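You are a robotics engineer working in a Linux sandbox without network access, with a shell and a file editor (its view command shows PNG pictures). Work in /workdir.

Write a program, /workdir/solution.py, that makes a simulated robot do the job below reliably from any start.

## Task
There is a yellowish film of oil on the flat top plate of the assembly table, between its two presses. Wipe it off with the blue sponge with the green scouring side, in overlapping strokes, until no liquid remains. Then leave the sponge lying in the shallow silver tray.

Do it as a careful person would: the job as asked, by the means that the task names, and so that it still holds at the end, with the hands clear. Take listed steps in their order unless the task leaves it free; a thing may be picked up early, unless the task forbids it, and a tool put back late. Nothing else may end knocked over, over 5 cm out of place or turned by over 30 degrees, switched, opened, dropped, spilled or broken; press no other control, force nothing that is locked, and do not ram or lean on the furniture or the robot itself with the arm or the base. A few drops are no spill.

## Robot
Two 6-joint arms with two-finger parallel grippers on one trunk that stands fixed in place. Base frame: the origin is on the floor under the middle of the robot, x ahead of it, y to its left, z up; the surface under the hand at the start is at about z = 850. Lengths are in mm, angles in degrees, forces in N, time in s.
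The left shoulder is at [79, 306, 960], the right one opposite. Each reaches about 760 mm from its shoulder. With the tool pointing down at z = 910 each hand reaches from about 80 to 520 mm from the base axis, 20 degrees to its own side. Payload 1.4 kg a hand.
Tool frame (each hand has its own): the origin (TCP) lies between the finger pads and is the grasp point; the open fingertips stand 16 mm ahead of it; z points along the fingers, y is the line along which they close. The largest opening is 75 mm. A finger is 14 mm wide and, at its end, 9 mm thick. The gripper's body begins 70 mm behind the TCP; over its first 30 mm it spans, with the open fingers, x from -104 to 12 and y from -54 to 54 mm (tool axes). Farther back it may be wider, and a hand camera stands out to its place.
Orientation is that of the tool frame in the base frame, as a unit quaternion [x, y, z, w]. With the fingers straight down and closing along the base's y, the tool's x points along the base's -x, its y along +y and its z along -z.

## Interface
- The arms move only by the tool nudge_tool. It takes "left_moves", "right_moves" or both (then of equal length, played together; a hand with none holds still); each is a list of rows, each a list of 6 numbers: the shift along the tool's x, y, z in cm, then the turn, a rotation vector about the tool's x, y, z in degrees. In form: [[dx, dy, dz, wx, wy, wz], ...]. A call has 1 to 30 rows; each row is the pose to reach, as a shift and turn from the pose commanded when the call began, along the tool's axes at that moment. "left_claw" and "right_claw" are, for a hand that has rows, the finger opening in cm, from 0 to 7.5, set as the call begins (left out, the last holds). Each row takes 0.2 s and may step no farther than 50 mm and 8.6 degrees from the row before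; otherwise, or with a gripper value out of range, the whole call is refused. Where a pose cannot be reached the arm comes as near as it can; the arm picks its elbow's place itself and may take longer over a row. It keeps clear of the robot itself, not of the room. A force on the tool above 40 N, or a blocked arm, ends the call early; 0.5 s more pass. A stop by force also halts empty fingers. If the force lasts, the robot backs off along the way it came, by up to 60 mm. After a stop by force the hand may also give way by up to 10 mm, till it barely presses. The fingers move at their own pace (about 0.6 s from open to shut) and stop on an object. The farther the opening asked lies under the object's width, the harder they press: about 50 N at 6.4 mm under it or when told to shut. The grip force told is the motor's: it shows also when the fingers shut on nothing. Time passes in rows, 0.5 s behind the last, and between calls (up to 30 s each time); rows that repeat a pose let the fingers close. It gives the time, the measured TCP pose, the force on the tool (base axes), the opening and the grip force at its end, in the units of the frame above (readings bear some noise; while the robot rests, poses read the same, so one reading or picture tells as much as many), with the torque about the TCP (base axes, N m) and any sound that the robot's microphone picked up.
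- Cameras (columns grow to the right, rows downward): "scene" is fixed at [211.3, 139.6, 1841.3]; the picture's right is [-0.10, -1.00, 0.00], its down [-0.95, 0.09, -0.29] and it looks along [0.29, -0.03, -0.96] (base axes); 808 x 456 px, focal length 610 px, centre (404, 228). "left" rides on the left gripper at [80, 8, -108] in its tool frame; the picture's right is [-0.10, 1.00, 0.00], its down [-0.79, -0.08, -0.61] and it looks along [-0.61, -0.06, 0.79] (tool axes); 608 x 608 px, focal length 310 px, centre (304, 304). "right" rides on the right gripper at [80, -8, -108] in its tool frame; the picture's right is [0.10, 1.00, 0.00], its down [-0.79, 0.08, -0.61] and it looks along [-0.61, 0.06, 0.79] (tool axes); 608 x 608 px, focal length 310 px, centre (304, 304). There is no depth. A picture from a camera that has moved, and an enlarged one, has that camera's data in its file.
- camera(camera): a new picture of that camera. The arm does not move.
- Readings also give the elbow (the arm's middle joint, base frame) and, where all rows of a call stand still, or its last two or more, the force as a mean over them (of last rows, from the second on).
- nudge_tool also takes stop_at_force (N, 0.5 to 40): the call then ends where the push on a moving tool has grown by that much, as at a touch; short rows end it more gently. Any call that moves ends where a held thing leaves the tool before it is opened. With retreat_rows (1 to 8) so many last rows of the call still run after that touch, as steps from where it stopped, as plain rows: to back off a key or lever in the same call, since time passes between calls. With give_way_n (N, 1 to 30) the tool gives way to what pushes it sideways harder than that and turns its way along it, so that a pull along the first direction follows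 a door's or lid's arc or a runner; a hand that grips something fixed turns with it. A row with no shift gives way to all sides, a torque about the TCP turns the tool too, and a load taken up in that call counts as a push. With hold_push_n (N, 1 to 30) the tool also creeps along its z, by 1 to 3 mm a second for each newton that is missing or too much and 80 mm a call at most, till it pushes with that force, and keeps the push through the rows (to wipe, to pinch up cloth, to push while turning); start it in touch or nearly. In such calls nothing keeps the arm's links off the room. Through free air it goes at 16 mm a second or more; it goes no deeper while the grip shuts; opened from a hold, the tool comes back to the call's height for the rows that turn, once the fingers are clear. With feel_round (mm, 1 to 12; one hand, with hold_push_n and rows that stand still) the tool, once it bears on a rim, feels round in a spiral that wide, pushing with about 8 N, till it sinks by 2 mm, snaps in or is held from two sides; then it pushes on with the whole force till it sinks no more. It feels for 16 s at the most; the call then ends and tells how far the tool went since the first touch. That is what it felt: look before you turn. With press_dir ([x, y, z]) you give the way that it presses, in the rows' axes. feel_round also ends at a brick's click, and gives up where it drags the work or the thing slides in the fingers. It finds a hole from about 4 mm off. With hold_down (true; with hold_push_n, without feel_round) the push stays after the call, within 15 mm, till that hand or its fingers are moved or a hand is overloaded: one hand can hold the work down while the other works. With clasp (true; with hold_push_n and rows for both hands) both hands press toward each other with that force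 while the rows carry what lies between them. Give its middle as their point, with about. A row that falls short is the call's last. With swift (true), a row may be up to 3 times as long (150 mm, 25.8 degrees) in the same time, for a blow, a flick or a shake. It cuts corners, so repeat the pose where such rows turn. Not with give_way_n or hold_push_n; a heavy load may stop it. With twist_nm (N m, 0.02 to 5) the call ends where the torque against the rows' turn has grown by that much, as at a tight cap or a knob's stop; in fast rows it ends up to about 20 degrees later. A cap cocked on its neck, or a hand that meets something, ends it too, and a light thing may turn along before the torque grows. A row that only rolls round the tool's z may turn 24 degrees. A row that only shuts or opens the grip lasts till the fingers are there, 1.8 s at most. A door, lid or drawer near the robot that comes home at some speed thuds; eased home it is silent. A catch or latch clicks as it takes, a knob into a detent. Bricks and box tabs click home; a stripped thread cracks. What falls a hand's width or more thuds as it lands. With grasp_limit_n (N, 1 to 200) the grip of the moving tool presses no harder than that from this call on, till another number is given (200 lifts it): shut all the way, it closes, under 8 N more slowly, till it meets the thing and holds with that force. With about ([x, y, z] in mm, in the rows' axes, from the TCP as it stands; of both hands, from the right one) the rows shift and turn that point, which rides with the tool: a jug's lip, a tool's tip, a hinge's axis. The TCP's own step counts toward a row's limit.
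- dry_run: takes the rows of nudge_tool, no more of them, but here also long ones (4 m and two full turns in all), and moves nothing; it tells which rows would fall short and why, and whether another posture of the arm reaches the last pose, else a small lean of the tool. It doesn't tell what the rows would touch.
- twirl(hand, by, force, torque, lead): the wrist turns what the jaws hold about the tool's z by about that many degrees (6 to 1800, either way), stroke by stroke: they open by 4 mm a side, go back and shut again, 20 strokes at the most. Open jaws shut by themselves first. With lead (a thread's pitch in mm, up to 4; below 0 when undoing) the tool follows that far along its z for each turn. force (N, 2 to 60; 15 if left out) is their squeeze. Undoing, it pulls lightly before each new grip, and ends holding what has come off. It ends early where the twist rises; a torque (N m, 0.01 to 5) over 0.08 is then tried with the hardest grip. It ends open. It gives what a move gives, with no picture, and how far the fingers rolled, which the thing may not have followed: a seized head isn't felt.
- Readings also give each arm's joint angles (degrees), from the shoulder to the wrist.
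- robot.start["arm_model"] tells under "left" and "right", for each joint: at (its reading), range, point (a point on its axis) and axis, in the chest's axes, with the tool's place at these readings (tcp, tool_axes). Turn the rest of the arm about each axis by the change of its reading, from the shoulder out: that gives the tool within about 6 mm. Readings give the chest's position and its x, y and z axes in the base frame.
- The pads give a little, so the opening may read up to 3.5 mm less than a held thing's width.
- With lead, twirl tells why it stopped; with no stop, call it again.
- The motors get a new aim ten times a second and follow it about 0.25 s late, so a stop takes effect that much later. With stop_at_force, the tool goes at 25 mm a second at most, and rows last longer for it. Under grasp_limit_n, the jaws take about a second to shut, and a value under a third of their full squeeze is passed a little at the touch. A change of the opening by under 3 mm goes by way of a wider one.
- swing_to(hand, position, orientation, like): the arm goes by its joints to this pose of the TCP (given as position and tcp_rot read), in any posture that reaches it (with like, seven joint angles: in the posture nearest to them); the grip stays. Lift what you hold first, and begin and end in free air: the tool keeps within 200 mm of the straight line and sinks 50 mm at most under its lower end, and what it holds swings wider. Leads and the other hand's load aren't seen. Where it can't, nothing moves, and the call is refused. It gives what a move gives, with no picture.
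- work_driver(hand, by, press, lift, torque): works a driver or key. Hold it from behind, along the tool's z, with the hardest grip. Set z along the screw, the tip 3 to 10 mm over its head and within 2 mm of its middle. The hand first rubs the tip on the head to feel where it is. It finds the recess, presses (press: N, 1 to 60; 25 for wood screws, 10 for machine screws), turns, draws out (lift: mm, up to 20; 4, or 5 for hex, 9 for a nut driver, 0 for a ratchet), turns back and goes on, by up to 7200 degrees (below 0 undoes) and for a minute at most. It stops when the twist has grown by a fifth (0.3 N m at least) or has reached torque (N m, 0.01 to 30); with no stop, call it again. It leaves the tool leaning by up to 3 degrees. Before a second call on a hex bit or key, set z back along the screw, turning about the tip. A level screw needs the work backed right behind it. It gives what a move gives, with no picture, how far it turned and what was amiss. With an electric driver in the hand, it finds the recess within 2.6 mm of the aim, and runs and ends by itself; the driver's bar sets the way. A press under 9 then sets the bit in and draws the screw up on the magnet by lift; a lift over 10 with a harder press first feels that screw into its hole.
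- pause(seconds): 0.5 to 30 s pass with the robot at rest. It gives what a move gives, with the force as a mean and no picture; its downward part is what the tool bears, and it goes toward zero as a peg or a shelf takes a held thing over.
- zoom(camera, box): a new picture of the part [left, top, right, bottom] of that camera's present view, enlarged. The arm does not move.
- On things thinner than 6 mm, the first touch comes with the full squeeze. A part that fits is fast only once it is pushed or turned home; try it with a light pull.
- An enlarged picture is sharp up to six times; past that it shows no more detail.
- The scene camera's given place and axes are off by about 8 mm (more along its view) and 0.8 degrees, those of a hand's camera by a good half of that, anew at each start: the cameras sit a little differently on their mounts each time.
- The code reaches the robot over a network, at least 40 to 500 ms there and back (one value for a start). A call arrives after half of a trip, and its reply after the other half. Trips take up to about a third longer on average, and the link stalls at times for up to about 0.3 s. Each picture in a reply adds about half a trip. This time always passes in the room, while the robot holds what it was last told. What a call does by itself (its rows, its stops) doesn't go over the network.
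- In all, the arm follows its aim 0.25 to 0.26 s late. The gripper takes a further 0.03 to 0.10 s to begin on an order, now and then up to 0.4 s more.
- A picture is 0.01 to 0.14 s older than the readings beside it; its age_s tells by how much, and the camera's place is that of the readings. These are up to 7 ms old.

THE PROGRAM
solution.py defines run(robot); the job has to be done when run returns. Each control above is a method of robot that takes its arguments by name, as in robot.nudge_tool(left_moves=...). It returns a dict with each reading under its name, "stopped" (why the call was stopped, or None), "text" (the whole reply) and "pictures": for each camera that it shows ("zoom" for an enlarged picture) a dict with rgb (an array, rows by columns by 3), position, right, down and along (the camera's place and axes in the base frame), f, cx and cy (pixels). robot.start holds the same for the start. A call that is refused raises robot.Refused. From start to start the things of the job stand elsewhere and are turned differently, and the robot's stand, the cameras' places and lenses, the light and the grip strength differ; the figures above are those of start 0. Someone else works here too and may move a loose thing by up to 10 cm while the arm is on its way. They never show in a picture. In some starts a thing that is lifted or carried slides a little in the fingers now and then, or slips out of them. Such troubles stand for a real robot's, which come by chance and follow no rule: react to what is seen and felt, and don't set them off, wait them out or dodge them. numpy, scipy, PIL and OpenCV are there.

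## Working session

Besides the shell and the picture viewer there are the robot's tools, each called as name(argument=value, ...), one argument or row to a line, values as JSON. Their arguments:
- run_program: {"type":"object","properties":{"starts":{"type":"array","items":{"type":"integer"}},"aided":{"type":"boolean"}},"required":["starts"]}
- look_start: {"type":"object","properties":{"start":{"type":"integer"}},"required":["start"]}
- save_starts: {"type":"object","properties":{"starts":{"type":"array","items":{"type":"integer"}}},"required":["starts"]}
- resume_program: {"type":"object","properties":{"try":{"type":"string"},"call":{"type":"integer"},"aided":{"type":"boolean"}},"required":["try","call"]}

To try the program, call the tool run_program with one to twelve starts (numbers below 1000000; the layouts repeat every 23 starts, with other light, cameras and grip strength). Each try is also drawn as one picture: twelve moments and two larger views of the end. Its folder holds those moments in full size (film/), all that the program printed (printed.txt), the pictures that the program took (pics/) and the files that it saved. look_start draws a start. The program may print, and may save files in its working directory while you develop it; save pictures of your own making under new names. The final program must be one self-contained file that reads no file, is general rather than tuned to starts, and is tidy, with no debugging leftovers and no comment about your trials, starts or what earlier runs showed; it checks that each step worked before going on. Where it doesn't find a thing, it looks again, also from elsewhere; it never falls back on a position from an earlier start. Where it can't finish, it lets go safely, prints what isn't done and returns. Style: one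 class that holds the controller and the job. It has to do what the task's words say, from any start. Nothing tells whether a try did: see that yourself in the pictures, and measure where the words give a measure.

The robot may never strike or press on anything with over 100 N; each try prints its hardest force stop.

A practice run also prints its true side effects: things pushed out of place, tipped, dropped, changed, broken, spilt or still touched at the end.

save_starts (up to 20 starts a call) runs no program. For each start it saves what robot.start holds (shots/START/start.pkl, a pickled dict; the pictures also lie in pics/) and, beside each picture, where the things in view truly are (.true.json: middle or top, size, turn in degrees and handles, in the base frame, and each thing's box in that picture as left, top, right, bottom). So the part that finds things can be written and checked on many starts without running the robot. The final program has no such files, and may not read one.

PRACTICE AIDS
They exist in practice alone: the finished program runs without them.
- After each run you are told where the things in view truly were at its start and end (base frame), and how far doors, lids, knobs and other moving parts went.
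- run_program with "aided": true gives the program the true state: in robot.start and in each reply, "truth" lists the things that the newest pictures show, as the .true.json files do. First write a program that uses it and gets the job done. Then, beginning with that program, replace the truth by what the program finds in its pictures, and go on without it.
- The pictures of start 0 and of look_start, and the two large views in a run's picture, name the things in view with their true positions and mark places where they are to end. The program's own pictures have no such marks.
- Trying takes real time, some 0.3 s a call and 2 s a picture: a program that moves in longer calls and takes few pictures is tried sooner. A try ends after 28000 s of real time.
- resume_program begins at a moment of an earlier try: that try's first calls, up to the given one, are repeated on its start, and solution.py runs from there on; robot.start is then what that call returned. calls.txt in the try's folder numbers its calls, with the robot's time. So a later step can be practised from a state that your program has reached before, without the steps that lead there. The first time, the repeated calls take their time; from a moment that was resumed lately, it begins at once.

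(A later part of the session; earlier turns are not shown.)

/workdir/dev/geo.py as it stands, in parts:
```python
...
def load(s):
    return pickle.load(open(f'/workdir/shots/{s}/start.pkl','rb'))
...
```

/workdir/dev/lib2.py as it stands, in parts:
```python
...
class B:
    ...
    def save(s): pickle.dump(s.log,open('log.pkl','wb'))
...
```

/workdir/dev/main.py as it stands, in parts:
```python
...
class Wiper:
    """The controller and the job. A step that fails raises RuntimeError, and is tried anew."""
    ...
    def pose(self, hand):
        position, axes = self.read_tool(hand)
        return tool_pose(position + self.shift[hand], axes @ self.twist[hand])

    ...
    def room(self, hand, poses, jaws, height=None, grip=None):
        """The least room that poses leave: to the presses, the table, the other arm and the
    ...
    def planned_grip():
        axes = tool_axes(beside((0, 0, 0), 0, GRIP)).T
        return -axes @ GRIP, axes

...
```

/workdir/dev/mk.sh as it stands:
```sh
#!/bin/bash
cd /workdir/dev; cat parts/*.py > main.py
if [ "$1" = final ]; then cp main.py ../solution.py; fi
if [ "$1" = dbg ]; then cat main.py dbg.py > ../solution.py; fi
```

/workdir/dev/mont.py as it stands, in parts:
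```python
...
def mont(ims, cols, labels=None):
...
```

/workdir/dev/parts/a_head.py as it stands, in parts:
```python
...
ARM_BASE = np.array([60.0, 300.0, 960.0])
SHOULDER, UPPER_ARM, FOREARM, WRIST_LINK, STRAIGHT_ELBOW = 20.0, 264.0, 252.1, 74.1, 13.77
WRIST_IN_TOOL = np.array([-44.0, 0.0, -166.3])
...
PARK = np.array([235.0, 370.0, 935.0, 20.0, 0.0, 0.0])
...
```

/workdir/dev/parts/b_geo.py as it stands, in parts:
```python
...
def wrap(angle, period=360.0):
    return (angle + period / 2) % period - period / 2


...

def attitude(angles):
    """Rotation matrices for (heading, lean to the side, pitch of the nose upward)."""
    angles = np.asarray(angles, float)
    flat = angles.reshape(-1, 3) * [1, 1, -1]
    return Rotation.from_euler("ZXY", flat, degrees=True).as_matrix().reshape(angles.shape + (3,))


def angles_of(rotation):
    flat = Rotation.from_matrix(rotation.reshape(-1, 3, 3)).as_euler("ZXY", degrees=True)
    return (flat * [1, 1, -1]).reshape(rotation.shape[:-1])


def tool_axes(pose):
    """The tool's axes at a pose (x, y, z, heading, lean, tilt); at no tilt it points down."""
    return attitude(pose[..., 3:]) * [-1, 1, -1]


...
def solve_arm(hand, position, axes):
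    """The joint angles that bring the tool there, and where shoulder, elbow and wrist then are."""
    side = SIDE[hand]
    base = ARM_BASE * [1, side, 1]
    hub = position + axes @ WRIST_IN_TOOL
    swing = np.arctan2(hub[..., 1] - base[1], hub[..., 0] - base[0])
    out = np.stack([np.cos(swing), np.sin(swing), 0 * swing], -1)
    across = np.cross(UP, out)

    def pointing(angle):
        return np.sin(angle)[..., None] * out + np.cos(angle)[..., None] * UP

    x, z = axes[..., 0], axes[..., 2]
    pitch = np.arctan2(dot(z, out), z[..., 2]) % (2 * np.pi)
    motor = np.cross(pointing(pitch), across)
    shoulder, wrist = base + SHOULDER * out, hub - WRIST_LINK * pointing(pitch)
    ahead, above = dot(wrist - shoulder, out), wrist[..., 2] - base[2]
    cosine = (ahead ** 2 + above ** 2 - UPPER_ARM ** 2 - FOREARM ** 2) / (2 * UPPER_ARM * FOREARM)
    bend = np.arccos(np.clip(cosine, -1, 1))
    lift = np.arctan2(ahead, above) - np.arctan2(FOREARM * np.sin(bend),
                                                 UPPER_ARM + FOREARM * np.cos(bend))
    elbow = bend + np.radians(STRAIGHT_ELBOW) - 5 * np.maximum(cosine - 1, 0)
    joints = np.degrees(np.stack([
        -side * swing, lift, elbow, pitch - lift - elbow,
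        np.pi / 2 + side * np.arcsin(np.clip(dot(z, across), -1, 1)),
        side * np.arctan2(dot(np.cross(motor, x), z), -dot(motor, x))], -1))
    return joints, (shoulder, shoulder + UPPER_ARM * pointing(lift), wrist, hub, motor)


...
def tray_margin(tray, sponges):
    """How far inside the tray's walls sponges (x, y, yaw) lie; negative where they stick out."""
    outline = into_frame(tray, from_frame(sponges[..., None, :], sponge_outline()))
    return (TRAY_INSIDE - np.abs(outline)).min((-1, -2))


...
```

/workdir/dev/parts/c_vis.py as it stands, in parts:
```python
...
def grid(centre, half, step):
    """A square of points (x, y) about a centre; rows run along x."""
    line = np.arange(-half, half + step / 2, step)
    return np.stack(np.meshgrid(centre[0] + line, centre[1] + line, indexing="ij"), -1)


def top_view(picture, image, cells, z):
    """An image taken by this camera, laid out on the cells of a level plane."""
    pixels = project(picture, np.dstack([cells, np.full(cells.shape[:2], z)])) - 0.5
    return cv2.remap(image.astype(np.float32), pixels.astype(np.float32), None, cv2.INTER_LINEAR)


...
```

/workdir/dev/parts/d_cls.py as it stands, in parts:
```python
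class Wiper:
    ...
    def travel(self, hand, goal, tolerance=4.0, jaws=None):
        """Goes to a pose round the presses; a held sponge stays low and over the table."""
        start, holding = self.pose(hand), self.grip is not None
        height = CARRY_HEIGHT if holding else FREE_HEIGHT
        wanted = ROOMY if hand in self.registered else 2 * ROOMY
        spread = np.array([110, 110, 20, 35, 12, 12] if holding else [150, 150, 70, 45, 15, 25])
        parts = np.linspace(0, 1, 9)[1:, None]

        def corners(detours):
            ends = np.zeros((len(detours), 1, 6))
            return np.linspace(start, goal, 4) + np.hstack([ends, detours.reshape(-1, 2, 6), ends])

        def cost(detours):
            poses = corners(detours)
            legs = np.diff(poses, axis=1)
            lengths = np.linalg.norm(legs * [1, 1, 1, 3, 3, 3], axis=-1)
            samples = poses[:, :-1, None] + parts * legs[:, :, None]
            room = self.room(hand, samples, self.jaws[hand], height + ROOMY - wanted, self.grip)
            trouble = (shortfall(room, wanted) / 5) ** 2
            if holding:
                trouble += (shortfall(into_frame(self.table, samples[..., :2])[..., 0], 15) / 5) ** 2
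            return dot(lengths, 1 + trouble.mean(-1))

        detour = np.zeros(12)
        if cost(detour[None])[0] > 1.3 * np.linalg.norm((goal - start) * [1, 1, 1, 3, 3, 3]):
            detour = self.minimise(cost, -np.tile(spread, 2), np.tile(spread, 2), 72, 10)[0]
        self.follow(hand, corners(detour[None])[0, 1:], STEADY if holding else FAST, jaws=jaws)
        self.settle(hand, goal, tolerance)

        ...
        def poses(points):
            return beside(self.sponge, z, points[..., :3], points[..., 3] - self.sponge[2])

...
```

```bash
    def planned_grip():
        axes = tool_axes(beside((0, 0, 0), 0, GRIP)).T
        return -axes @ GRIP, axes

    def drag(self, goal_cost):
        """Draws the lying sponge to a better place, with the fingertips on its top."""
        plans = {hand: self.plan_drag(hand, goal_cost) for hand in HANDS}
        hand = min(HANDS, key=lambda hand: plans[hand][1] - 4 * (hand in self.registered))
        if hand not in self.registered:
            self.register(hand)
            plans[hand] = self.plan_drag(hand, goal_cost)
        poses = plans[hand][0]
        if self.room(hand, poses, JAWS_PRESS).min() < TIGHT / 2:
            raise RuntimeError("the sponge is out of reach")
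        lift = np.append(UP, (0, 0, 0))
        self.travel(hand, poses[0], jaws=JAWS_PRESS)
        self.align(hand)
        self.go(hand, poses[1] + 14 * lift, STEADY, 2.5)
        self.follow(hand, poses[1], SLOW)
        self.follow(hand, poses[1], SLOW, (0, DRAG_FORCE))
        self.follow(hand, poses[2:], SLOW, (DRAG_FORCE, DRAG_FORCE))
        self.follow(hand, poses[-1], SLOW, (DRAG_FORCE, 0))
        self.follow(hand, poses[-1] + 30 * lift, SLOW)

    def drag_within_reach(self, hand):
        def goal_cost(sponges):
            ends = sponges[:, -1]
            room = np.maximum(self.grasp_room(hand, ends), self.grasp_room(hand, ends + (0, 0, 180)))
            floor = self.free_floor(sponges)
            oil = self.oil[::8]
            to_oil = box_distance(into_frame(ends[:, None], np.tile(oil, (len(ends), 1, 1))),
                                  [np.stack([-SPONGE[:2], SPONGE[:2]], -1).ravel()])
            return (shortfall(room, 1.6 * ROOMY) + shortfall(floor[:, -1], 20)
                    + shortfall(floor.min(1), np.minimum(floor[:, 0], 8))
                    + 0.3 * shortfall(to_oil.min(1, initial=50), 10))

        self.drag(goal_cost)

    def drag_into_tray(self):
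        def goal_cost(sponges):
            margin = tray_margin(self.tray, sponges[:, -1])
            return 0.5 * shortfall(margin, 18) + 2 * shortfall(margin, 9)

        self.drag(goal_cost)

    def pick(self, hand, sponge):
        z = self.sponge_z(sponge)
        self.travel(hand, beside(sponge, z, HOVER), jaws=JAWS_OPEN)
        self.align(hand)
        self.go(hand, beside(sponge, z, POISED), STEADY, 1.5)
        self.align(hand)
        self.settle(hand, beside(sponge, z, POISED), 1.5)
        self.go(hand, beside(sponge, z, GRIP), SLOW, 2.5)
        self.set_jaws(hand, JAWS_HOLD)
        self.grip = self.planned_grip()
        self.lift(hand)

    def lift(self, hand, press=0.0):
        pose = self.pose(hand)
        if press:
            self.follow(hand, pose, SLOW, (press, 0))
        self.go(hand, pose + np.append(UP * CARRY_HEIGHT, (0, 0, 0)), SLOW, 5.0)
        self.check_grip(hand)

    def stroke(self, hand):
        """Wipes over the oil in a zigzag, and back the same way."""
        poses, up = self.plan_strokes(hand), np.append(UP, (0, 0, 0))
        self.travel(hand, poses[0] + CARRY_HEIGHT * up)
        self.follow(hand, poses[0], SLOW)
        self.follow(hand, poses[0], SLOW, (0, WIPE_FORCE))
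        poses += np.clip(self.pose(hand)[2] - poses[0, 2], -8, 4) * up
        self.follow(hand, np.vstack([poses[1:], poses[-2::-1]]), STEADY, (WIPE_FORCE, WIPE_FORCE))
        self.lift(hand, WIPE_FORCE)

    def step_aside(self, hand, targets):
        """Takes the held sponge to where neither it nor the arm hides these points of the table."""
        camera, here = self.scene_camera(), self.pose(hand)
        pixels = project(camera, np.c_[targets, np.full(len(targets), TABLE_Z)])

        def sponges(points):
            return np.c_[from_frame(self.table, points[:, :2]), points[:, 2]]

        def cost(points):
            poses = self.holding_poses(sponges(points), CARRY_HEIGHT)
            centres, radii = self.balls(hand, poses, JAWS_HOLD)
            sponge = carry_points(poses[:, :3], tool_axes(poses), self.grip[0][None])
            centres, radii = np.hstack([centres, sponge]), np.append(radii, 50)
            scale = camera["f"] / ((centres - camera["position"]) @ camera["along"])
            apart = np.linalg.norm(project(camera, centres)[:, :, None] - pixels, axis=-1)
            clear = (apart / scale[..., None] - radii[:, None]).min(1)
            return (0.5 * shortfall(clear, 35).mean(1) + shortfall(self.free_floor(sponges(points)), 10)
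                    + shortfall(self.room(hand, poses, JAWS_HOLD), ROOMY)
                    + 0.01 * np.linalg.norm((poses - here) * [1, 1, 1, 3, 3, 3], axis=1))

        best = self.minimise(cost, (35, -190, -90), (300, 190, 90), 200, 7)[0]
        self.travel(hand, self.holding_poses(sponges(best[None])[0], CARRY_HEIGHT))

    def oil_left(self):
        """Looks closely at the wiped place: the oil still there, and the share of it in view."""
        middle = self.oil.mean(0)
        patches, bare = self.oil_in(self.scene_picture(middle, 130), 0.035, 24)
        left = [patch for patch in patches if np.linalg.norm(patch.mean(0) - middle) < 95]
        in_view = cKDTree(np.vstack([bare, (0, 0)])).query(self.oil)[0] < 3
        return left, in_view.mean()

    def wipe(self, hand):
        if not len(self.oil):
            self.step_aside(hand, self.sponge[None, :2])
            self.locate_oil()
        if not len(self.oil):
            raise RuntimeError("no oil was found")
        for _ in range(4):
            self.stroke(hand)
            self.step_aside(hand, self.oil[::max(1, len(self.oil) // 25)])
            left, _ = self.oil_left()
            if not left:
                self.clean = True
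                return
            self.oil = np.vstack([self.oil] + left)
        raise RuntimeError("oil is still left")

    def place(self, hand):
        for _ in range(4):
            self.check_grip(hand)
            self.locate_tray()
            (over, down), _ = self.plan_place(hand, self.grip)
            if self.room(hand, down, JAWS_RELEASE) < 0:
                raise RuntimeError("the tray is out of this hand's reach")
            grip = self.grip
            self.travel(hand, over, 2.5)
            self.check_grip(hand)
            if np.linalg.norm(self.grip[0] - grip[0]) < 4:
                break
        self.follow(hand, down, SLOW)
        self.let_go(hand)

    def let_go(self, hand):
        """Opens the fingers, with the sponge set down first, and lifts them clear of it."""
        pose = self.pose(hand)
        if self.grip is not None and self.reading[hand + "_grip_force"] > 0.8:
            axes = tool_axes(pose)
            bottom = (pose[:3] + (sponge_slab(-SPONGE_REST) @ self.grip[1].T + self.grip[0]) @ axes.T)
            pose[2] -= np.clip(bottom[:, 2].min() - TRAY_FLOOR_Z, 0, CARRY_HEIGHT + 10)
            self.follow(hand, pose, SLOW)
        self.grip = None
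        if self.jaws[hand] == JAWS_HOLD:
            self.set_jaws(hand, JAWS_RELEASE)
        rise = TABLE_Z + SPONGE_REST + HOVER[2] - pose[2]
        if rise > 10:
            self.follow(hand, pose + np.append(turn((-0.3 * rise, 0, rise), pose[3]), (0, 0, 0)), SLOW)

    def withdraw(self):
        for hand in sorted(set(HANDS) - self.parked, key=HANDS.index):
            self.let_go(hand)
            self.park(hand)

    def advance(self):
        """Looks at the table, and does the next part of the job; True once nothing is left."""
        self.locate_tray()
        self.locate_sponge()
        if not len(self.oil):
            self.locate_oil()
        if self.clean and tray_gap(self.tray, self.sponge) < -10:
            if tray_margin(self.tray, self.sponge) > 2:
                return True
            self.drag_into_tray()
            return False
        prices = {hand: self.plan_place(hand, self.planned_grip())[1] for hand in HANDS}
        hand = min(HANDS, key=lambda hand: prices[hand] - 5 * (hand == "right"))
        ways = self.sponge + [(0, 0, 0), (0, 0, 180)]
        if self.grasp_room(hand, ways).max() < 18:
            self.drag_within_reach(hand)
        elif hand not in self.registered:
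            self.register(hand)
        else:
            self.pick(hand, ways[self.grasp_room(hand, ways).argmax()])
            if not self.clean:
                self.wipe(hand)
            self.place(hand)
        return False

    def run(self):
        self.locate_table()
        for _ in range(14):
            try:
                self.withdraw()
                if self.advance():
                    print("The oil is wiped off and the sponge lies in the tray.")
                    return
            except (RuntimeError, self.robot.Refused) as setback:
                print(f"Trying anew: {setback}.")
        self.withdraw()
        print("Not done.")


def run(robot):
    Wiper(robot).run()
E
sed -i 's/^from scipy.spatial.transform/from scipy.spatial import cKDTree\nfrom scipy.spatial.transform/' parts/a_head.py
python - <<'E'
s=open('/workdir/dev/parts/c_vis.py').read()
s=s.replace('def find_sponge(picture, centre, reach, step, yaws):','def find_sponge(picture, centre, reach, step, yaws, middle_z):').replace("TABLE_Z + SPONGE_REST + SPONGE[2] - 2\n","middle_z + SPONGE[2] - 2\n")
open('/workdir/dev/parts/c_vis.py','w').write(s)
E
./mk.sh
cat > t2.py <<'E'
import geo,time,sys; from main import *
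np.set_printoptions(precision=0,suppress=True,linewidth=190)
class Fake:
    Refused=ValueError
    def __init__(s,n): s.start=geo.load(n)
def setup(n):
    w=Wiper(Fake(n)); o=geo.off(n)[:2]; w.table=np.r_[o+[350,-40],0.]; w.tray=np.array(geo.TRAY[n%23]); c,y=geo.sponge_of(geo.truth(n)); w.sponge=np.r_[c[:2],y]
    g=grid(o+[468,-35],36,4).reshape(-1,2); w.oil=g[np.linalg.norm(g-g.mean(0),axis=1)<38]
    return w
if __name__=='__main__':
  for n in range(23):
    w=setup(n); t=time.time(); g=w.planned_grip(); P={h:w.plan_place(h,g) for h in HANDS}; h=min(HANDS,key=lambda h:P[h][1]-5*(h=='right')); d=P[h][0][1]
    A=tool_axes(d); mid=d[:3]+A@g[0]; S=A@g[1]; ang=angles_of(S); ly=np.r_[(mid-16*S[:,2])[:2],ang[0]]
    ways=w.sponge+[(0,0,0),(0,0,180)]; gr=w.grasp_room(h,ways).max(); line=''
    if gr<18:
        def drag(goal_cost):
            global line
            pl={k:w.plan_drag(k,goal_cost) for k in HANDS}; k=min(HANDS,key=lambda k:pl[k][1]); p=pl[k][0]
            line='drag %s %.0f room %.0f from %s by %s'%(k[0],pl[k][1],w.room(k,p,36).min(),p[1,[0,1,3]],(p[-1]-p[1])[[0,1,3]])
        w.drag=drag; w.drag_within_reach(h)
    w.grip=g; st=w.plan_strokes(h)
    print('%2d %s price %3.0f/%3.0f margin %2.0f room %s ang %s | grasp %3.0f %s | strokes head %.0f n %d len %s room %.0f | %.1fs'%(n,h[0],P['right'][1],P['left'][1],tray_margin(w.tray,ly),w.room(h,P[h][0],72),ang,gr,line,st[0,3],len(st),np.linalg.norm(np.diff(st[:,:2],axis=0),axis=1)[::2],w.room(h,st,55).min(),time.time()-t))
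E
python t2.py
```

```text
 0 r price   4/  6 margin 18 room [26. 26.] ang [ 77. -11.   4.] | grasp  32  | strokes head -0 n 8 len [168. 168. 168. 168.] room 31 | 1.4s
 1 r price   0/  6 margin 22 room [33. 26.] ang [51.  0.  0.] | grasp  28  | strokes head -0 n 8 len [168. 168. 168. 168.] room 27 | 1.1s
 2 r price  10/2934 margin  9 room [20. 17.] ang [7. 6. 9.] | grasp  12 drag r 8 room 28 from [494. -66.  90.] by [-62. -43. -29.] | strokes head -0 n 8 len [168. 168. 168. 168.] room 43 | 4.0s
 3 r price   5/  2 margin  9 room [29. 37.] ang [-1.  0. -0.] | grasp -1454 drag r 8 room 28 from [497. 127.  79.] by [-73. -49.  36.] | strokes head -5 n 8 len [170. 170. 170. 149.] room 15 | 3.9s
 4 r price   5/  7 margin  9 room [60. 36.] ang [ 4. -1.  0.] | grasp -22 drag r 7 room 30 from [483.  86.  96.] by [-61. -56.  23.] | strokes head -0 n 8 len [168. 168. 168. 168.] room 27 | 3.7s
 5 r price   2/ 79 margin 22 room [25. 26.] ang [9. 6. 1.] | grasp   2 drag r 2 room 33 from [442. -23.  89.] by [-28. -31.  10.] | strokes head -0 n 8 len [168. 168. 168. 168.] room 35 | 3.7s
 6 r price   6/ 44 margin  9 room [27. 33.] ang [ 3. -1.  2.] | grasp -921 drag r 10 room 28 from [527.  36.  93.] by [-138.  -31.  -74.] | strokes head -0 n 8 len [168. 168. 168. 168.] room 35 | 3.9s
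 7 r price   5/  7 margin  9 room [41. 36.] ang [ 4. -0.  0.] | grasp  32  | strokes head -10 n 8 len [171. 171. 167. 171.] room 15 | 1.4s
 8 r price   6/200 margin  9 room [31. 34.] ang [26. -1.  1.] | grasp -19 drag r 4 room 33 from [448. -21.  90.] by [-35. -51.  17.] | strokes head -0 n 8 len [168. 168. 168. 168.] room 35 | 3.9s
 9 r price   5/  5 margin 14 room [26. 25.] ang [80. -9. -6.] | grasp  29  | strokes head -0 n 8 len [168. 168. 168. 168.] room 27 | 1.3s
10 r price   6/614 margin 11 room [25. 25.] ang [ 28. -11.   2.] | grasp -1386 drag r 14 room 20 from [545.  78.  68.] by [-113.  -14.  -74.] | strokes head -0 n 8 len [168. 168. 168. 168.] room 35 | 4.6s
11 r price   8/2957 margin  9 room [25. 24.] ang [-19.   6.   7.] | grasp   7 drag r 3 room 33 from [583.  17.  71.] by [-31. -28.   6.] | strokes head -0 n 8 len [168. 168. 168. 168.] room 42 | 4.1s
12 r price   2/ 13 margin 22 room [25. 25.] ang [32. -7.  1.] | grasp -730 drag l 5 room 33 from [566.  61.  30.] by [-118.   -4.  -61.] | strokes head -0 n 8 len [168. 168. 168. 168.] room 31 | 3.7s
13 r price   2/ 14 margin 22 room [27. 25.] ang [54. -9. -3.] | grasp -10 drag r 4 room 37 from [341. 120.  33.] by [ 17. -67.  44.] | strokes head -0 n 8 len [168. 168. 168. 168.] room 27 | 3.7s
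14 l price  12/  0 margin 23 room [25. 30.] ang [12.  0. -0.] | grasp -28 drag r 4 room 33 from [511. 126.  78.] by [-42. -49.  27.] | strokes head -0 n 8 len [168. 168. 168. 168.] room 43 | 3.5s
15 r price   5/ 11 margin 22 room [27. 27.] ang [ 70. -17.   7.] | grasp -23 drag r 8 room 27 from [527.  38.  93.] by [-86. -53.  29.] | strokes head -0 n 8 len [168. 168. 168. 168.] room 35 | 3.6s
16 l price   7/  0 margin 25 room [36. 28.] ang [-30.   0.  -0.] | grasp -20 drag r 4 room 33 from [460. 133.  84.] by [-34. -56.  23.] | strokes head -0 n 8 len [168. 168. 168. 168.] room 40 | 3.6s
17 r price  12/ 20 margin  9 room [17. 17.] ang [57. -6.  9.] | grasp -326 drag r 6 room 33 from [511.  29.  91.] by [-93. -37. -60.] | strokes head -0 n 8 len [168. 168. 168. 168.] room 35 | 3.6s
18 r price   0/ 96 margin 23 room [45. 36.] ang [18.  0. -0.] | grasp   7 drag r 2 room 34 from [558.  23.  83.] by [-52. -23.  16.] | strokes head -0 n 8 len [168. 168. 168. 168.] room 39 | 3.5s
19 r price   5/  0 margin 21 room [26. 34.] ang [-41.  18.   4.] | grasp -17 drag r 3 room 34 from [455.  82.  84.] by [-39. -40.  12.] | strokes head -0 n 8 len [168. 168. 168. 168.] room 31 | 3.4s
20 r price   1/  0 margin 22 room [31. 29.] ang [-5.  1.  2.] | grasp -152 drag r 3 room 34 from [447. 172.  82.] by [-38. -37.  22.] | strokes head 5 n 8 len [170. 170. 170. 170.] room 26 | 3.7s
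21 r price   7/738 margin  9 room [32. 27.] ang [31. -4.  5.] | grasp  10 drag r 7 room 28 from [442.  47.  73.] by [-24. -55. -11.] | strokes head -0 n 8 len [168. 168. 168. 168.] room 35 | 3.8s
22 r price   8/  6 margin 17 room [24. 25.] ang [ 64. -22.   9.] | grasp -89 drag r 2 room 42 from [488. 127.  73.] by [-24. -28.  12.] | strokes head -0 n 8 len [168. 168. 168. 168.] room 31 | 3.8s
```

```bash
cd /workdir/dev; python - <<'E'
s=open('parts/b_geo.py').read()
a=s.index('    bend = np.arccos(np.clip(cosine'); b=s.index('        np.pi / 2 + side * np.arcsin')
s=s[:a]+'''    needed = np.arccos(np.clip(cosine, -1, 1)) - 5 * np.maximum(cosine - 1, 0)
    bend, straight = np.maximum(needed, np.radians(LEAST_BEND)), np.radians(STRAIGHT_ELBOW)
    lift = np.arctan2(ahead, above) - np.arctan2(FOREARM * np.sin(bend),
                                                 UPPER_ARM + FOREARM * np.cos(bend))
    joints = np.degrees(np.stack([
        -side * swing, lift, needed + straight, pitch - lift - bend - straight,
'''+s[b:]
open('parts/b_geo.py','w').write(s)
s=open('parts/a_head.py').read()
s=s.replace("SHOULDER, UPPER_ARM, FOREARM, WRIST_LINK, STRAIGHT_ELBOW = 20.0, 264.0, 252.1, 74.1, 13.77","SHOULDER, UPPER_ARM, FOREARM, WRIST_LINK = 20.0, 264.0, 252.1, 74.1\nSTRAIGHT_ELBOW, LEAST_BEND = 13.77, 6.23")
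open('parts/a_head.py','w').write(s)
E
cat > dbg.py <<'E'


import pickle, traceback
np.set_printoptions(precision=1,suppress=True,linewidth=200)
LOG=[]; TRUTH={}; DEPTH=[0]
def note(r):
    for t in r.get('truth') or []:
        if t['name']=='sponge':
            C=np.array(t['corners']); e=[C[(i+1)%4]-C[i] for i in range(4)]; v=e[int(np.argmax([np.hypot(*v[:2]) for v in e]))]
            TRUTH['s']=np.r_[t['centre'],np.degrees(np.arctan2(v[1],v[0]))%180,t['top_z']]
        if t['name']=='weighing tray' and 'top' in t: TRUTH['t']=np.r_[t['top'][:2],t['yaw']]
class Spy:
    def __init__(s,r): s.r=r; s.start=r.start; s.Refused=r.Refused; note(r.start)
    def __getattr__(s,n):
        def f(**k):
            r=getattr(s.r,n)(**k); note(r)
            if 'reach' in r['text'] or 'sound' in r['text'] or 'heard' in r['text']: print('   !!',[l for l in r['text'].split('\n') if 'reach' in l or 'sound' in l or 'heard' in l])
            return r
        return f
def trace(name):
    f=getattr(Wiper,name)
    def g(s,*a,**k):
        DEPTH[0]+=1
        try: out=f(s,*a,**k)
        finally: DEPTH[0]-=1
        h=a[0] if a and isinstance(a[0],str) else None; x=''
        if name in('settle','travel','go'): x='want %s err %s room %.0f'%(a[1],s.pose(h)-a[1],s.room(h,s.pose(h),s.jaws[h]))
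        if name=='follow': x='err %s press %s F %s true %s'%(s.pose(h)-np.atleast_2d(a[1])[-1],a[3] if len(a)>3 else '',s.reading[h+'_force'],TRUTH.get('s'))
        if name=='sight': x='shift %s twist %s true %s'%(out[0],Rotation.from_matrix(out[1]).as_rotvec(degrees=True),TRUTH.get('s'))
        if name=='check_grip':
            m,A=s.planned_grip(); p=s.pose(h); T=tool_axes(p)
            x='off %s rot %s grip %s/%s believed %s true %s'%(A.T@(s.grip[0]-m),angles_of(A.T@s.grip[1]),s.reading[h+'_opening'],s.reading[h+'_grip_force'],np.r_[p[:3]+T@s.grip[0],angles_of(T@s.grip[1])],TRUTH.get('s'))
        if name=='locate_sponge': x='%s true %s margin %.1f truemargin %.1f'%(s.sponge,TRUTH.get('s'),tray_margin(s.tray,s.sponge),tray_margin(TRUTH['t'],TRUTH['s'][[0,1,3]]) if len(TRUTH)==2 else np.nan)
        if name=='locate_tray': x='%s true %s'%(s.tray,TRUTH.get('t'))
        if name=='locate_table': x='%s %s'%(s.table,s.scene_error)
        if name=='locate_oil': x='%d mm2 %s'%(4*len(s.oil),(s.oil.min(0),s.oil.max(0)) if len(s.oil) else '')
        if name=='oil_left': x='%s view %.2f'%([(4*len(p),p.mean(0)) for p in out[0]],out[1])
        if name=='plan_place': x='%s price %.1f'%(out[0][1],out[1])
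        if name in('hand_picture','scene_picture'):
            import inspect; LOG.append((inspect.stack()[1].function,h or 'zoom',dict(table=s.table,tray=s.tray,sponge=s.sponge,oil=s.oil,grip=s.grip,pose=s.pose(h) if h else None,time=s.reading['time_s']),{**out,'seen':out['seen'].astype(bool)} if 'seen' in out else out,dict(TRUTH))); return out
        print('%5.1f %s%s %s %s'%(s.reading['time_s'],' '*DEPTH[0],name,(h or ' ')[0],x)); return out
    setattr(Wiper,name,g)
for n in 'travel go follow sight check_grip locate_sponge locate_tray locate_table locate_oil oil_left plan_place hand_picture scene_picture register drag pick stroke step_aside place park let_go'.split(): trace(n)
def run(robot):
    try: Wiper(Spy(robot)).run()
    except Exception: print(traceback.format_exc())
    pickle.dump(LOG,open('log.pkl','wb'))
E
./mk.sh dbg
```

```text
(no output)
```

run_program(
  starts=[0],
  aided=true,
)

```text
start 0: the program ran to its end; ended at 77 s after 23 calls; force stops 0; side effects: sponge was laid on the spill, not wiped over it; picture: runs/011_start0/film.png
truly, at the start (base frame, mm): sponge middle [459.0, 102.0, 866.0]; weighing tray top [650.0, -79.0, 854.0], turned 88.0 degrees; weighing tray middle [650.0, -79.0, 858.0], turned 88.0 degrees; right press ram middle [778.0, -286.0, 948.0], slid to 0.0 (shut 0.0, open 50.0)
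truly, at the end (base frame, mm): sponge middle [459.0, 102.0, 866.0]; weighing tray top [650.0, -79.0, 854.0], turned 88.0 degrees
truly, parts that move: right press ram slides from 0 (shut) to 50 (open) mm: 0 at the start, 0 to 0 on the way, 0 at the end; left press ram slides from 0 (shut) to 50 (open) mm: 0 at the start, 0 to 0 on the way, 0 at the end
ess  F [-3.0, 0.7, -1.4] true [459.  102.  866.   65.4 882. ]
 28.0  travel r want [ 235. -370.  935.  -20.    0.    0.] err [ 4.2 -1.4 -0.9 -0.   0.1  0.5] room 75
 29.1 park r 
 31.8  follow l err [-0.2  0.3  1.2  0.   0.1 -0. ] press  F [-0.2, -0.4, -1.3] true [459.  102.  866.   65.4 882. ]
 31.8 let_go l 
 41.6   follow l err [-3.3 -2.   0.7  0.   0.1 -0.3] press  F [0.9, 1.1, 0.9] true [459.  102.  866.   65.4 882. ]
 41.6  travel l want [235. 370. 935.  20.   0.   0.] err [-3.3 -2.   0.7  0.   0.1 -0.3] room 79
 42.7 park l 
 42.7 locate_tray   [643.  -84.8  89.5] true [650. -79.  88.]
 42.7 locate_sponge   [450.   91.6  67. ] true [459.  102.  866.   65.4 882. ] margin -182.7 truemargin -185.4
 42.7 locate_oil   3372 mm2 (array([434.1, -78.4]), array([492.1,  -4.4]))
 42.7 plan_place r [635.  -80.  883.8  83.5 -13.8  45.9] price 3.7
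 42.7 plan_place l [616.1 -16.2 879.7  -0.5  -3.2  47.6] price 6.6
 60.1   follow r err [-3.   0.3  2.5  0.3  0.  -0.1] press  F [-5.3, -3.9, -2.0] true [459.  102.  866.   65.4 882. ]
 60.1  travel r want [445.3  51.9 936.   83.2   0.   44. ] err [-3.   0.3  2.5  0.3  0.  -0.1] room 59
 60.1  sight r shift [ -8.7 -11.5  -0.6] twist [ 1.2 -0.  -0.7] true [459.  102.  866.   65.4 882. ]
 74.3    follow r err [-0.6 -0.7 -0.5 -0.1  0.  -0.5] press  F [-2.3, 2.3, -1.6] true [459.  102.  866.   65.4 882. ]
 74.3   travel r want [ 235. -370.  935.  -20.    0.    0.] err [-0.6 -0.7 -0.5 -0.1  0.  -0.5] room 79
 75.3  park r 
Traceback (most recent call last):
  File "solution.py", line 1211, in run
    try: Wiper(Spy(robot)).run()
         ~~~~~~~~~~~~~~~~~~~~~^^
  File "solution.py", line 1156, in run
    if self.advance():
       ~~~~~~~~~~~~^^
  File "solution.py", line 1143, in advance
    self.register(hand)
    ~~~~~~~~~~~~~^^^^^^
  File "solution.py", line 1190, in g
    try: out=f(s,*a,**k)
             ~^^^^^^^^^^
  File "solution.py", line 938, in register
    if not self.locate_sponge():
           ~~~~~~~~~~~~~~~~~~^^
  File "solution.py", line 1190, in g
    try: out=f(s,*a,**k)
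             ~^^^^^^^^^^
  File "solution.py", line 884, in locate_sponge
    return before is not None and np.abs(wrap(self.sponge - before, [1e6, 1e6, 180])).max() < 4
                                         ~~~~^^^^^^^^^^^^^^^^^^^^^^^^^^^^^^^^^^^^^^^
  File "solution.py", line 85, in wrap
    return (angle + period / 2) % period - period / 2
                    ~~~~~~~^~~
TypeError: unsupported operand type(s) for /: 'list' and 'int'
```

```bash
cd /workdir/dev; python - <<'E'
s=open('parts/d_cls.py').read()
s=s.replace('''        return before is not None and np.abs(wrap(self.sponge - before, [1e6, 1e6, 180])).max() < 4
''','''        return before is not None and same_place(self.sponge, before)
''')
open('parts/d_cls.py','w').write(s)
s=open('parts/b_geo.py').read()
s=s.replace('''def attitude(angles):''','''def same_place(one, other):
    """Whether two level frames of a thing that is alike at both ends nearly agree."""
    return np.linalg.norm(one[:2] - other[:2]) < 5 and abs(wrap(one[2] - other[2], 180)) < 5


def attitude(angles):''')
open('parts/b_geo.py','w').write(s)
E
./mk.sh dbg; wc -l main.py parts/*
```

```text
  1171 main.py
    79 parts/a_head.py
   187 parts/b_geo.py
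   222 parts/c_vis.py
   683 parts/d_cls.py
  2342 total
```

run_program(
  starts=[0],
  aided=true,
)

```text
start 0: the program ran to its end; ended at 201 s after 72 calls; force stops 0; side effects: none; picture: runs/012_start0/film.png
truly, at the start (base frame, mm): sponge middle [459.0, 102.0, 866.0]; weighing tray top [650.0, -79.0, 854.0], turned 88.0 degrees; weighing tray middle [650.0, -79.0, 858.0], turned 88.0 degrees; right press ram middle [778.0, -286.0, 948.0], slid to 0.0 (shut 0.0, open 50.0)
truly, at the end (base frame, mm): sponge middle [648.0, -42.0, 870.0]; weighing tray top [650.0, -79.0, 854.0], turned 88.0 degrees
truly, parts that move: right press ram slides from 0 (shut) to 50 (open) mm: 0 at the start, 0 to 0 on the way, 0 at the end; left press ram slides from 0 (shut) to 50 (open) mm: 0 at the start, 0 to 0 on the way, 0 at the end
.    20.3  882. ]
140.8  follow r err [-1.8  5.6 -1.4  0.8  1.1 -0.1] press (3.0, 3.0) F [1.2, 2.3, 0.6] true [ 481.  -113.   866.    20.9  883. ]
142.7  follow r err [1.7 2.2 2.2 0.3 0.3 0.7] press (3.0, 0) F [2.5, 1.8, 0.6] true [ 482.  -112.   866.    19.7  883. ]
144.7   follow r err [-0.6  0.6 -2.4  0.2  0.1 -0.3] press  F [0.9, -0.2, -2.8] true [ 480.  -114.   888.    19.7  905. ]
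144.7  go r want [ 447.8 -136.5  894.6   21.8    1.3   43.3] err [-0.6  0.6 -2.4  0.2  0.1 -0.3] room 51
144.7  check_grip r off [ 0.6  1.6 -2.1] rot [-1.6 -0.5 -1.1] grip 55.6/3.5 believed [ 471.1 -124.3  882.7   20.3    0.9   -2.1] true [ 480.  -114.   888.    19.7  905. ]
144.7 stroke r 
148.8   follow r err [ 2.2  1.2  4.9 -0.   0.1  0.7] press  F [-1.3, -1.1, -2.1] true [ 486.  -137.   905.    16.8  922. ]
150.0  travel r want [ 450.3 -158.8  902.6   19.7    0.5   45.1] err [-0.8  0.2 -2.8  0.1  0.1 -0.5] room 28
150.0 step_aside r 
150.0 oil_left   [] view 1.00
150.0  check_grip r off [ 4.8 -0.1 -3.6] rot [-1.4 -0.4 -1.1] grip 55.6/2.9 believed [ 478.5 -148.1  889.5   18.4    0.2   -0.6] true [ 483. -139.  896.   17.  912.]
150.0  locate_tray   [643.  -84.8  89.5] true [650. -79.  88.]
150.0  plan_place r [629.8 -80.6 885.9  73.8 -10.6  48.7] price 5.1
165.8   follow r err [-0.4 -1.6  0.9 -0.7  0.  -0.5] press  F [-2.0, 0.6, 0.0] true [647.  -43.  906.   74.4 928. ]
165.8  travel r want [629.8 -80.6 909.9  73.8 -10.6  48.7] err [-0.4 -1.6  0.9 -0.7  0.  -0.5] room 26
165.8  check_grip r off [ 4.6  0.8 -2.6] rot [-0.4  0.  -0.8] grip 55.6/3.1 believed [639.  -52.5 903.5  72.7 -10.5   3.4] true [647.  -43.  906.   74.4 928. ]
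168.5  follow r err [-1.6  0.4 -0.5  0.3  0.5 -0.1] press  F [-0.8, -1.1, 0.1] true [645.  -41.  881.   75.2 903. ]
169.8   follow r err [-1.1 -0.1  0.6  0.3  0.  -0.1] press  F [-2.9, 0.1, -1.4] true [644.  -41.  881.   75.8 903. ]
174.4   follow r err [ 0.8  1.3 -1.7  0.4 -0.3  0.2] press  F [-3.1, 0.5, 0.6] true [648.  -42.  870.   70.6 886. ]
174.4  let_go r 
174.4 place r 
174.4 let_go r 
196.8   follow r err [ 2.8 -0.3 -1.   0.4  0.4 -0.1] press  F [-1.6, 2.2, -1.4] true [648.  -42.  870.   70.6 886. ]
196.8  travel r want [ 224.7 -380.3  934.   -20.     0.     0. ] err [ 2.8 -0.3 -1.   0.4  0.4 -0.1] room 83
197.8 park r 
197.8 locate_tray   [643.  -84.8  89.5] true [650. -79.  88.]
197.8 locate_sponge   [641.  -47.4  73. ] true [648.  -42.  870.   70.6 886. ] margin 12.6 truemargin 11.1
The oil is wiped off and the sponge lies in the tray.
```

```bash
cd /workdir/dev; cut -c1-190 ../runs/012_start0/printed.txt | sed -n 17,50p; cat > v2.py <<'E'
import sys,glob,pickle; from main import *; from mont import mont
def enh(rgb):
    f=np.log(cv2.GaussianBlur(rgb.astype(np.float32),(0,0),1.2)+10); y=f@[.3,.7,-1]; g=f.mean(2)
    a=np.clip(128+(y-cv2.GaussianBlur(y,(0,0),40))*2500,0,255); b=np.clip(128+(g-cv2.GaussianBlur(g,(0,0),12))*3000,0,255)
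    return [np.dstack([x]*3).astype(np.uint8) for x in(a,b)]
def logs(pat):
    for f in sorted(glob.glob(f'/workdir/runs/{pat}*/log.pkl')): yield f.split('/')[3],pickle.load(open(f,'rb'))
if __name__=='__main__':
    ims=[];lab=[]
    for pat in sys.argv[1:]:
      for name,log in logs(pat):
        for tag,c,st,p,t in log:
            if tag=='oil_left':
                cells=grid(st['oil'].mean(0),110,.75); v=top_view(p,p['rgb'],cells,850)[::-1,::-1].astype(np.uint8)
                ims+=[v.copy()]+enh(v); lab+=[name,'','']
    mont(ims,6,lab).save('a.png')
E
python v2.py 012
```

```text
 57.9   follow r err [-2.6 -0.9  3.8  0.3 -0.1  0.3] press  F [-5.1, -3.7, -1.0] true [459.  102.  866.   65.4 882. ]
 59.2  travel r want [445.3  51.9 936.   83.2   0.   44. ] err [-0.9  0.6  0.7  0.2  0.2  0.1] room 59
 59.2  sight r shift [ -8.5 -11.6  -0.4] twist [ 1.  -0.1 -0.6] true [459.  102.  866.   65.4 882. ]
 73.3    follow r err [ 0.3 -1.  -0.4 -0.1 -0.  -0.2] press  F [-3.1, 2.9, -1.9] true [459.  102.  866.   65.4 882. ]
 73.3   travel r want [ 235. -370.  935.  -20.    0.    0.] err [ 0.3 -1.  -0.4 -0.1 -0.  -0.2] room 79
 74.4  park r 
 74.4  locate_sponge   [450.   91.6  67. ] true [459.  102.  866.   65.4 882. ] margin -182.7 truemargin -185.4
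 74.4 register r 
 74.4 locate_tray   [643.  -84.8  89.5] true [650. -79.  88.]
 74.4 locate_sponge   [450.   91.6  67. ] true [459.  102.  866.   65.4 882. ] margin -182.7 truemargin -185.4
 74.4 plan_place r [630.5 -80.7 880.8  67.   -6.1  46.9] price 4.7
 74.4 plan_place l [616.2 -21.8 879.4  -0.5  -2.7  47.3] price 6.5
 90.5   follow r err [ 1.6 -1.6  2.  -0.4 -0.2  0. ] press  F [-3.7, -3.4, -0.4] true [459.  102.  866.   65.4 882. ]
 90.5  travel r want [434.4  54.8 928.   67.    0.   44. ] err [ 1.6 -1.6  2.  -0.4 -0.2  0. ] room 47
 90.5  sight r shift [ -9.6 -10.7  -0.4] twist [ 1.1 -0.8 -0.6] true [459.  102.  866.   65.4 882. ]
 93.0   follow r err [ 1.1 -1.3 -0.3 -0.1 -0.4 -0.1] press  F [-7.8, -6.5, -2.5] true [459.  102.  866.   65.4 882. ]
 94.2  go r want [438.3  64.  906.   67.    0.   44. ] err [-0.1  1.1  0.6  0.5  0.   0.2] room 39
 94.2  sight r shift [-10.3 -10.3  -1. ] twist [ 1.2 -0.7 -0.8] true [459.  102.  866.   65.4 882. ]
 99.7   follow r err [-1.4 -0.9  0.2 -0.   0.2 -0.3] press  F [0.8, 1.2, 2.7] true [459.  102.  866.   65.4 882. ]
 99.7  go r want [439.9  67.7 873.   67.    0.   44. ] err [-1.4 -0.9  0.2 -0.   0.2 -0.3] room 33
103.7   follow r err [ 0.8  0.2 -1.4 -0.1  0.1 -0. ] press  F [0.8, 0.2, -1.6] true [459.  103.  891.   65.4 908. ]
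103.7  go r want [438.4  66.9 901.1  67.    0.2  43.7] err [ 0.8  0.2 -1.4 -0.1  0.1 -0. ] room 31
103.7  check_grip r off [ 5.5  0.8 -2.3] rot [-1.  -0.2  0.5] grip 55.6/3.4 believed [450.8  96.3 890.2  65.9   0.1   0.2] true [459.  103.  891.   65.7 908. ]
103.7 pick r 
110.7   follow r err [ 0.   1.2  2.3  0.3 -0.1  0.5] press  F [-0.6, -0.6, -2.2] true [ 483.  -119.   902.    19.7  919. ]
110.7  travel r want [ 449.6 -142.1  903.6   21.     0.2   43.5] err [ 0.   1.2  2.3  0.3 -0.1  0.5] room 42
113.0  follow r err [-1.4  0.1 -0.5 -0.  -0.1 -0.3] press  F [-0.3, 0.3, 1.0] true [ 482.  -121.   871.    18.8  888. ]
114.8  follow r err [-4.6 -1.3 -7.6 -0.1 -0.1 -1.4] press (0, 3.0) F [-2.8, -0.1, 2.1] true [ 479.  -122.   866.    20.3  882. ]
140.8  follow r err [-1.8  5.6 -1.4  0.8  1.1 -0.1] press (3.0, 3.0) F [1.2, 2.3, 0.6] true [ 481.  -113.   866.    20.9  883. ]
142.7  follow r err [1.7 2.2 2.2 0.3 0.3 0.7] press (3.0, 0) F [2.5, 1.8, 0.6] true [ 482.  -112.   866.    19.7  883. ]
144.7   follow r err [-0.6  0.6 -2.4  0.2  0.1 -0.3] press  F [0.9, -0.2, -2.8] true [ 480.  -114.   888.    19.7  905. ]
144.7  go r want [ 447.8 -136.5  894.6   21.8    1.3   43.3] err [-0.6  0.6 -2.4  0.2  0.1 -0.3] room 51
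144.7  check_grip r off [ 0.6  1.6 -2.1] rot [-1.6 -0.5 -1.1] grip 55.6/3.5 believed [ 471.1 -124.3  882.7   20.3    0.9   -2.1] true [ 480.  -114.   888.    19.7  905. ]
144.7 stroke r 
```

View /workdir/runs/012_start0/film.png

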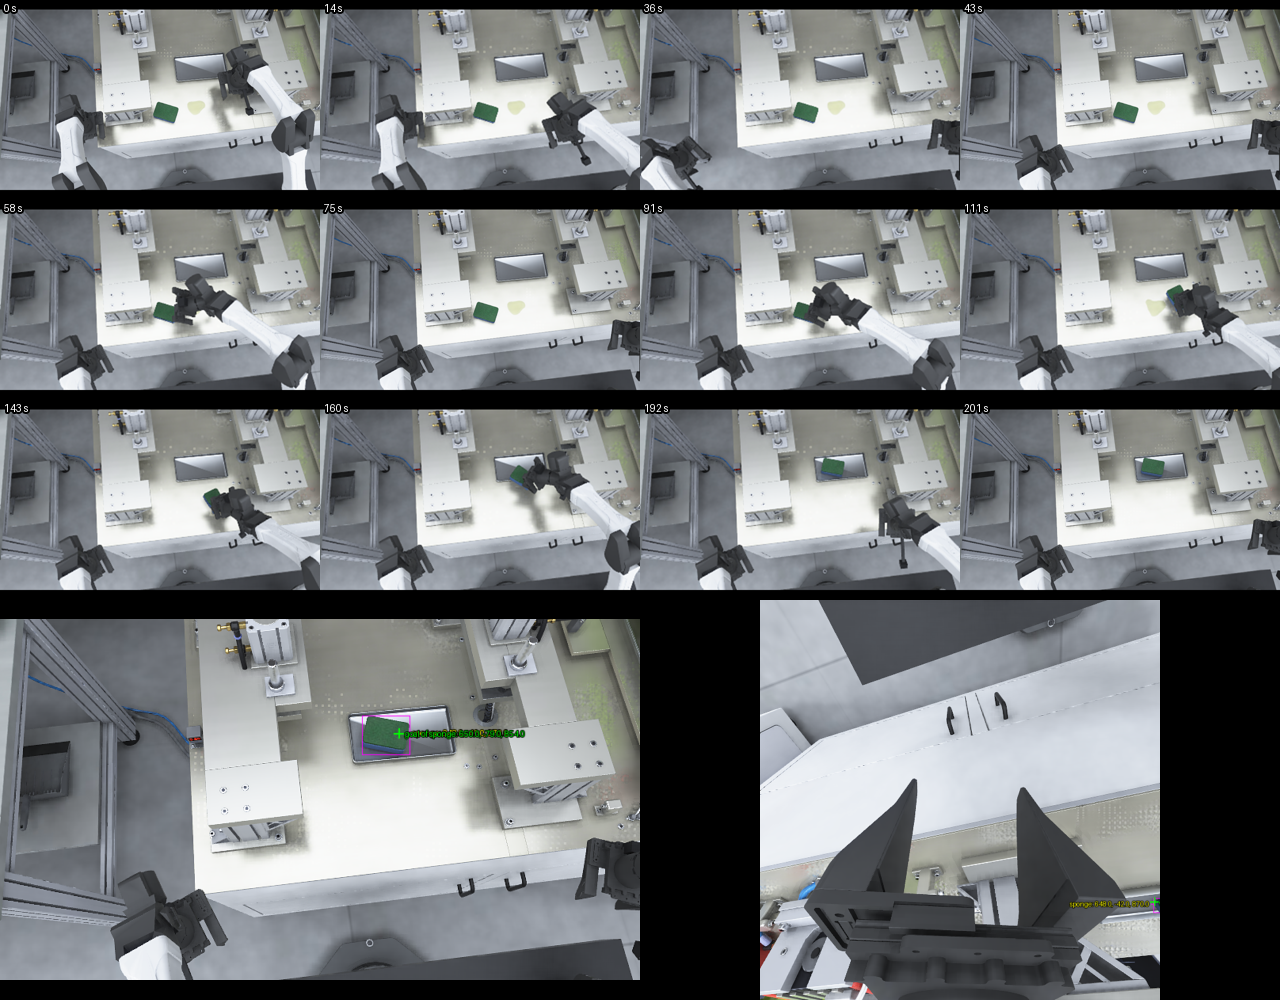

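View /workdir/dev/a.png

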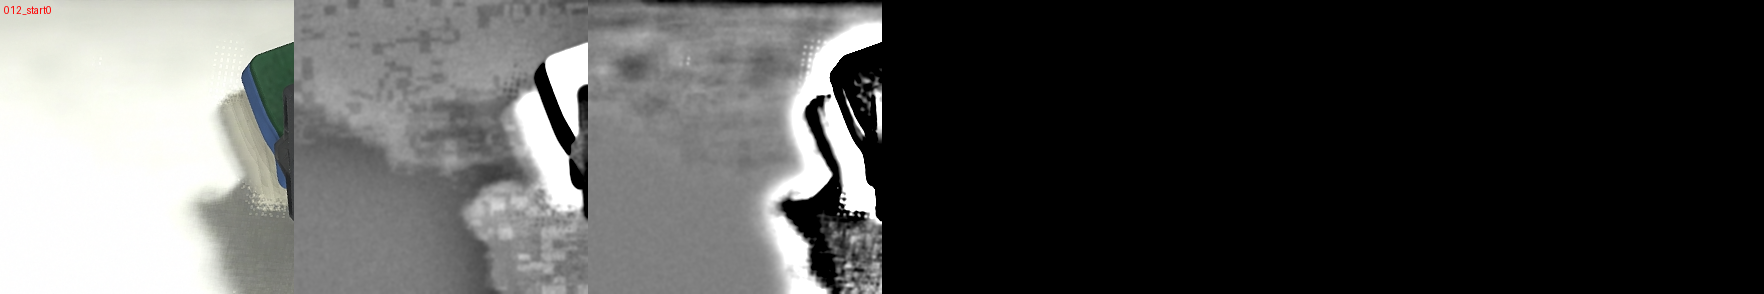

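```bash
cd /workdir/dev; python - <<'E'
s=open('parts/d_cls.py').read()
s=s.replace('''            return np.linspace(start, goal, 4) + np.hstack([ends, detours.reshape(-1, 2, 6), ends])
''','''            poses = np.linspace(start, goal, 4) + np.hstack([ends, detours.reshape(-1, 2, 6), ends])
            poses[:, 1:3, :2] = np.clip(poses[:, 1:3, :2], (PARK[0] - 15, -widest), (np.inf, widest))
            return poses
''')
s=s.replace('''        parts = np.linspace(0, 1, 9)[1:, None]
''','''        parts, widest = np.linspace(0, 1, 9)[1:, None], max(abs(start[1]), PARK[1]) + 25
''')
open('parts/d_cls.py','w').write(s)
E
./mk.sh dbg
```

```text
(no output)
```

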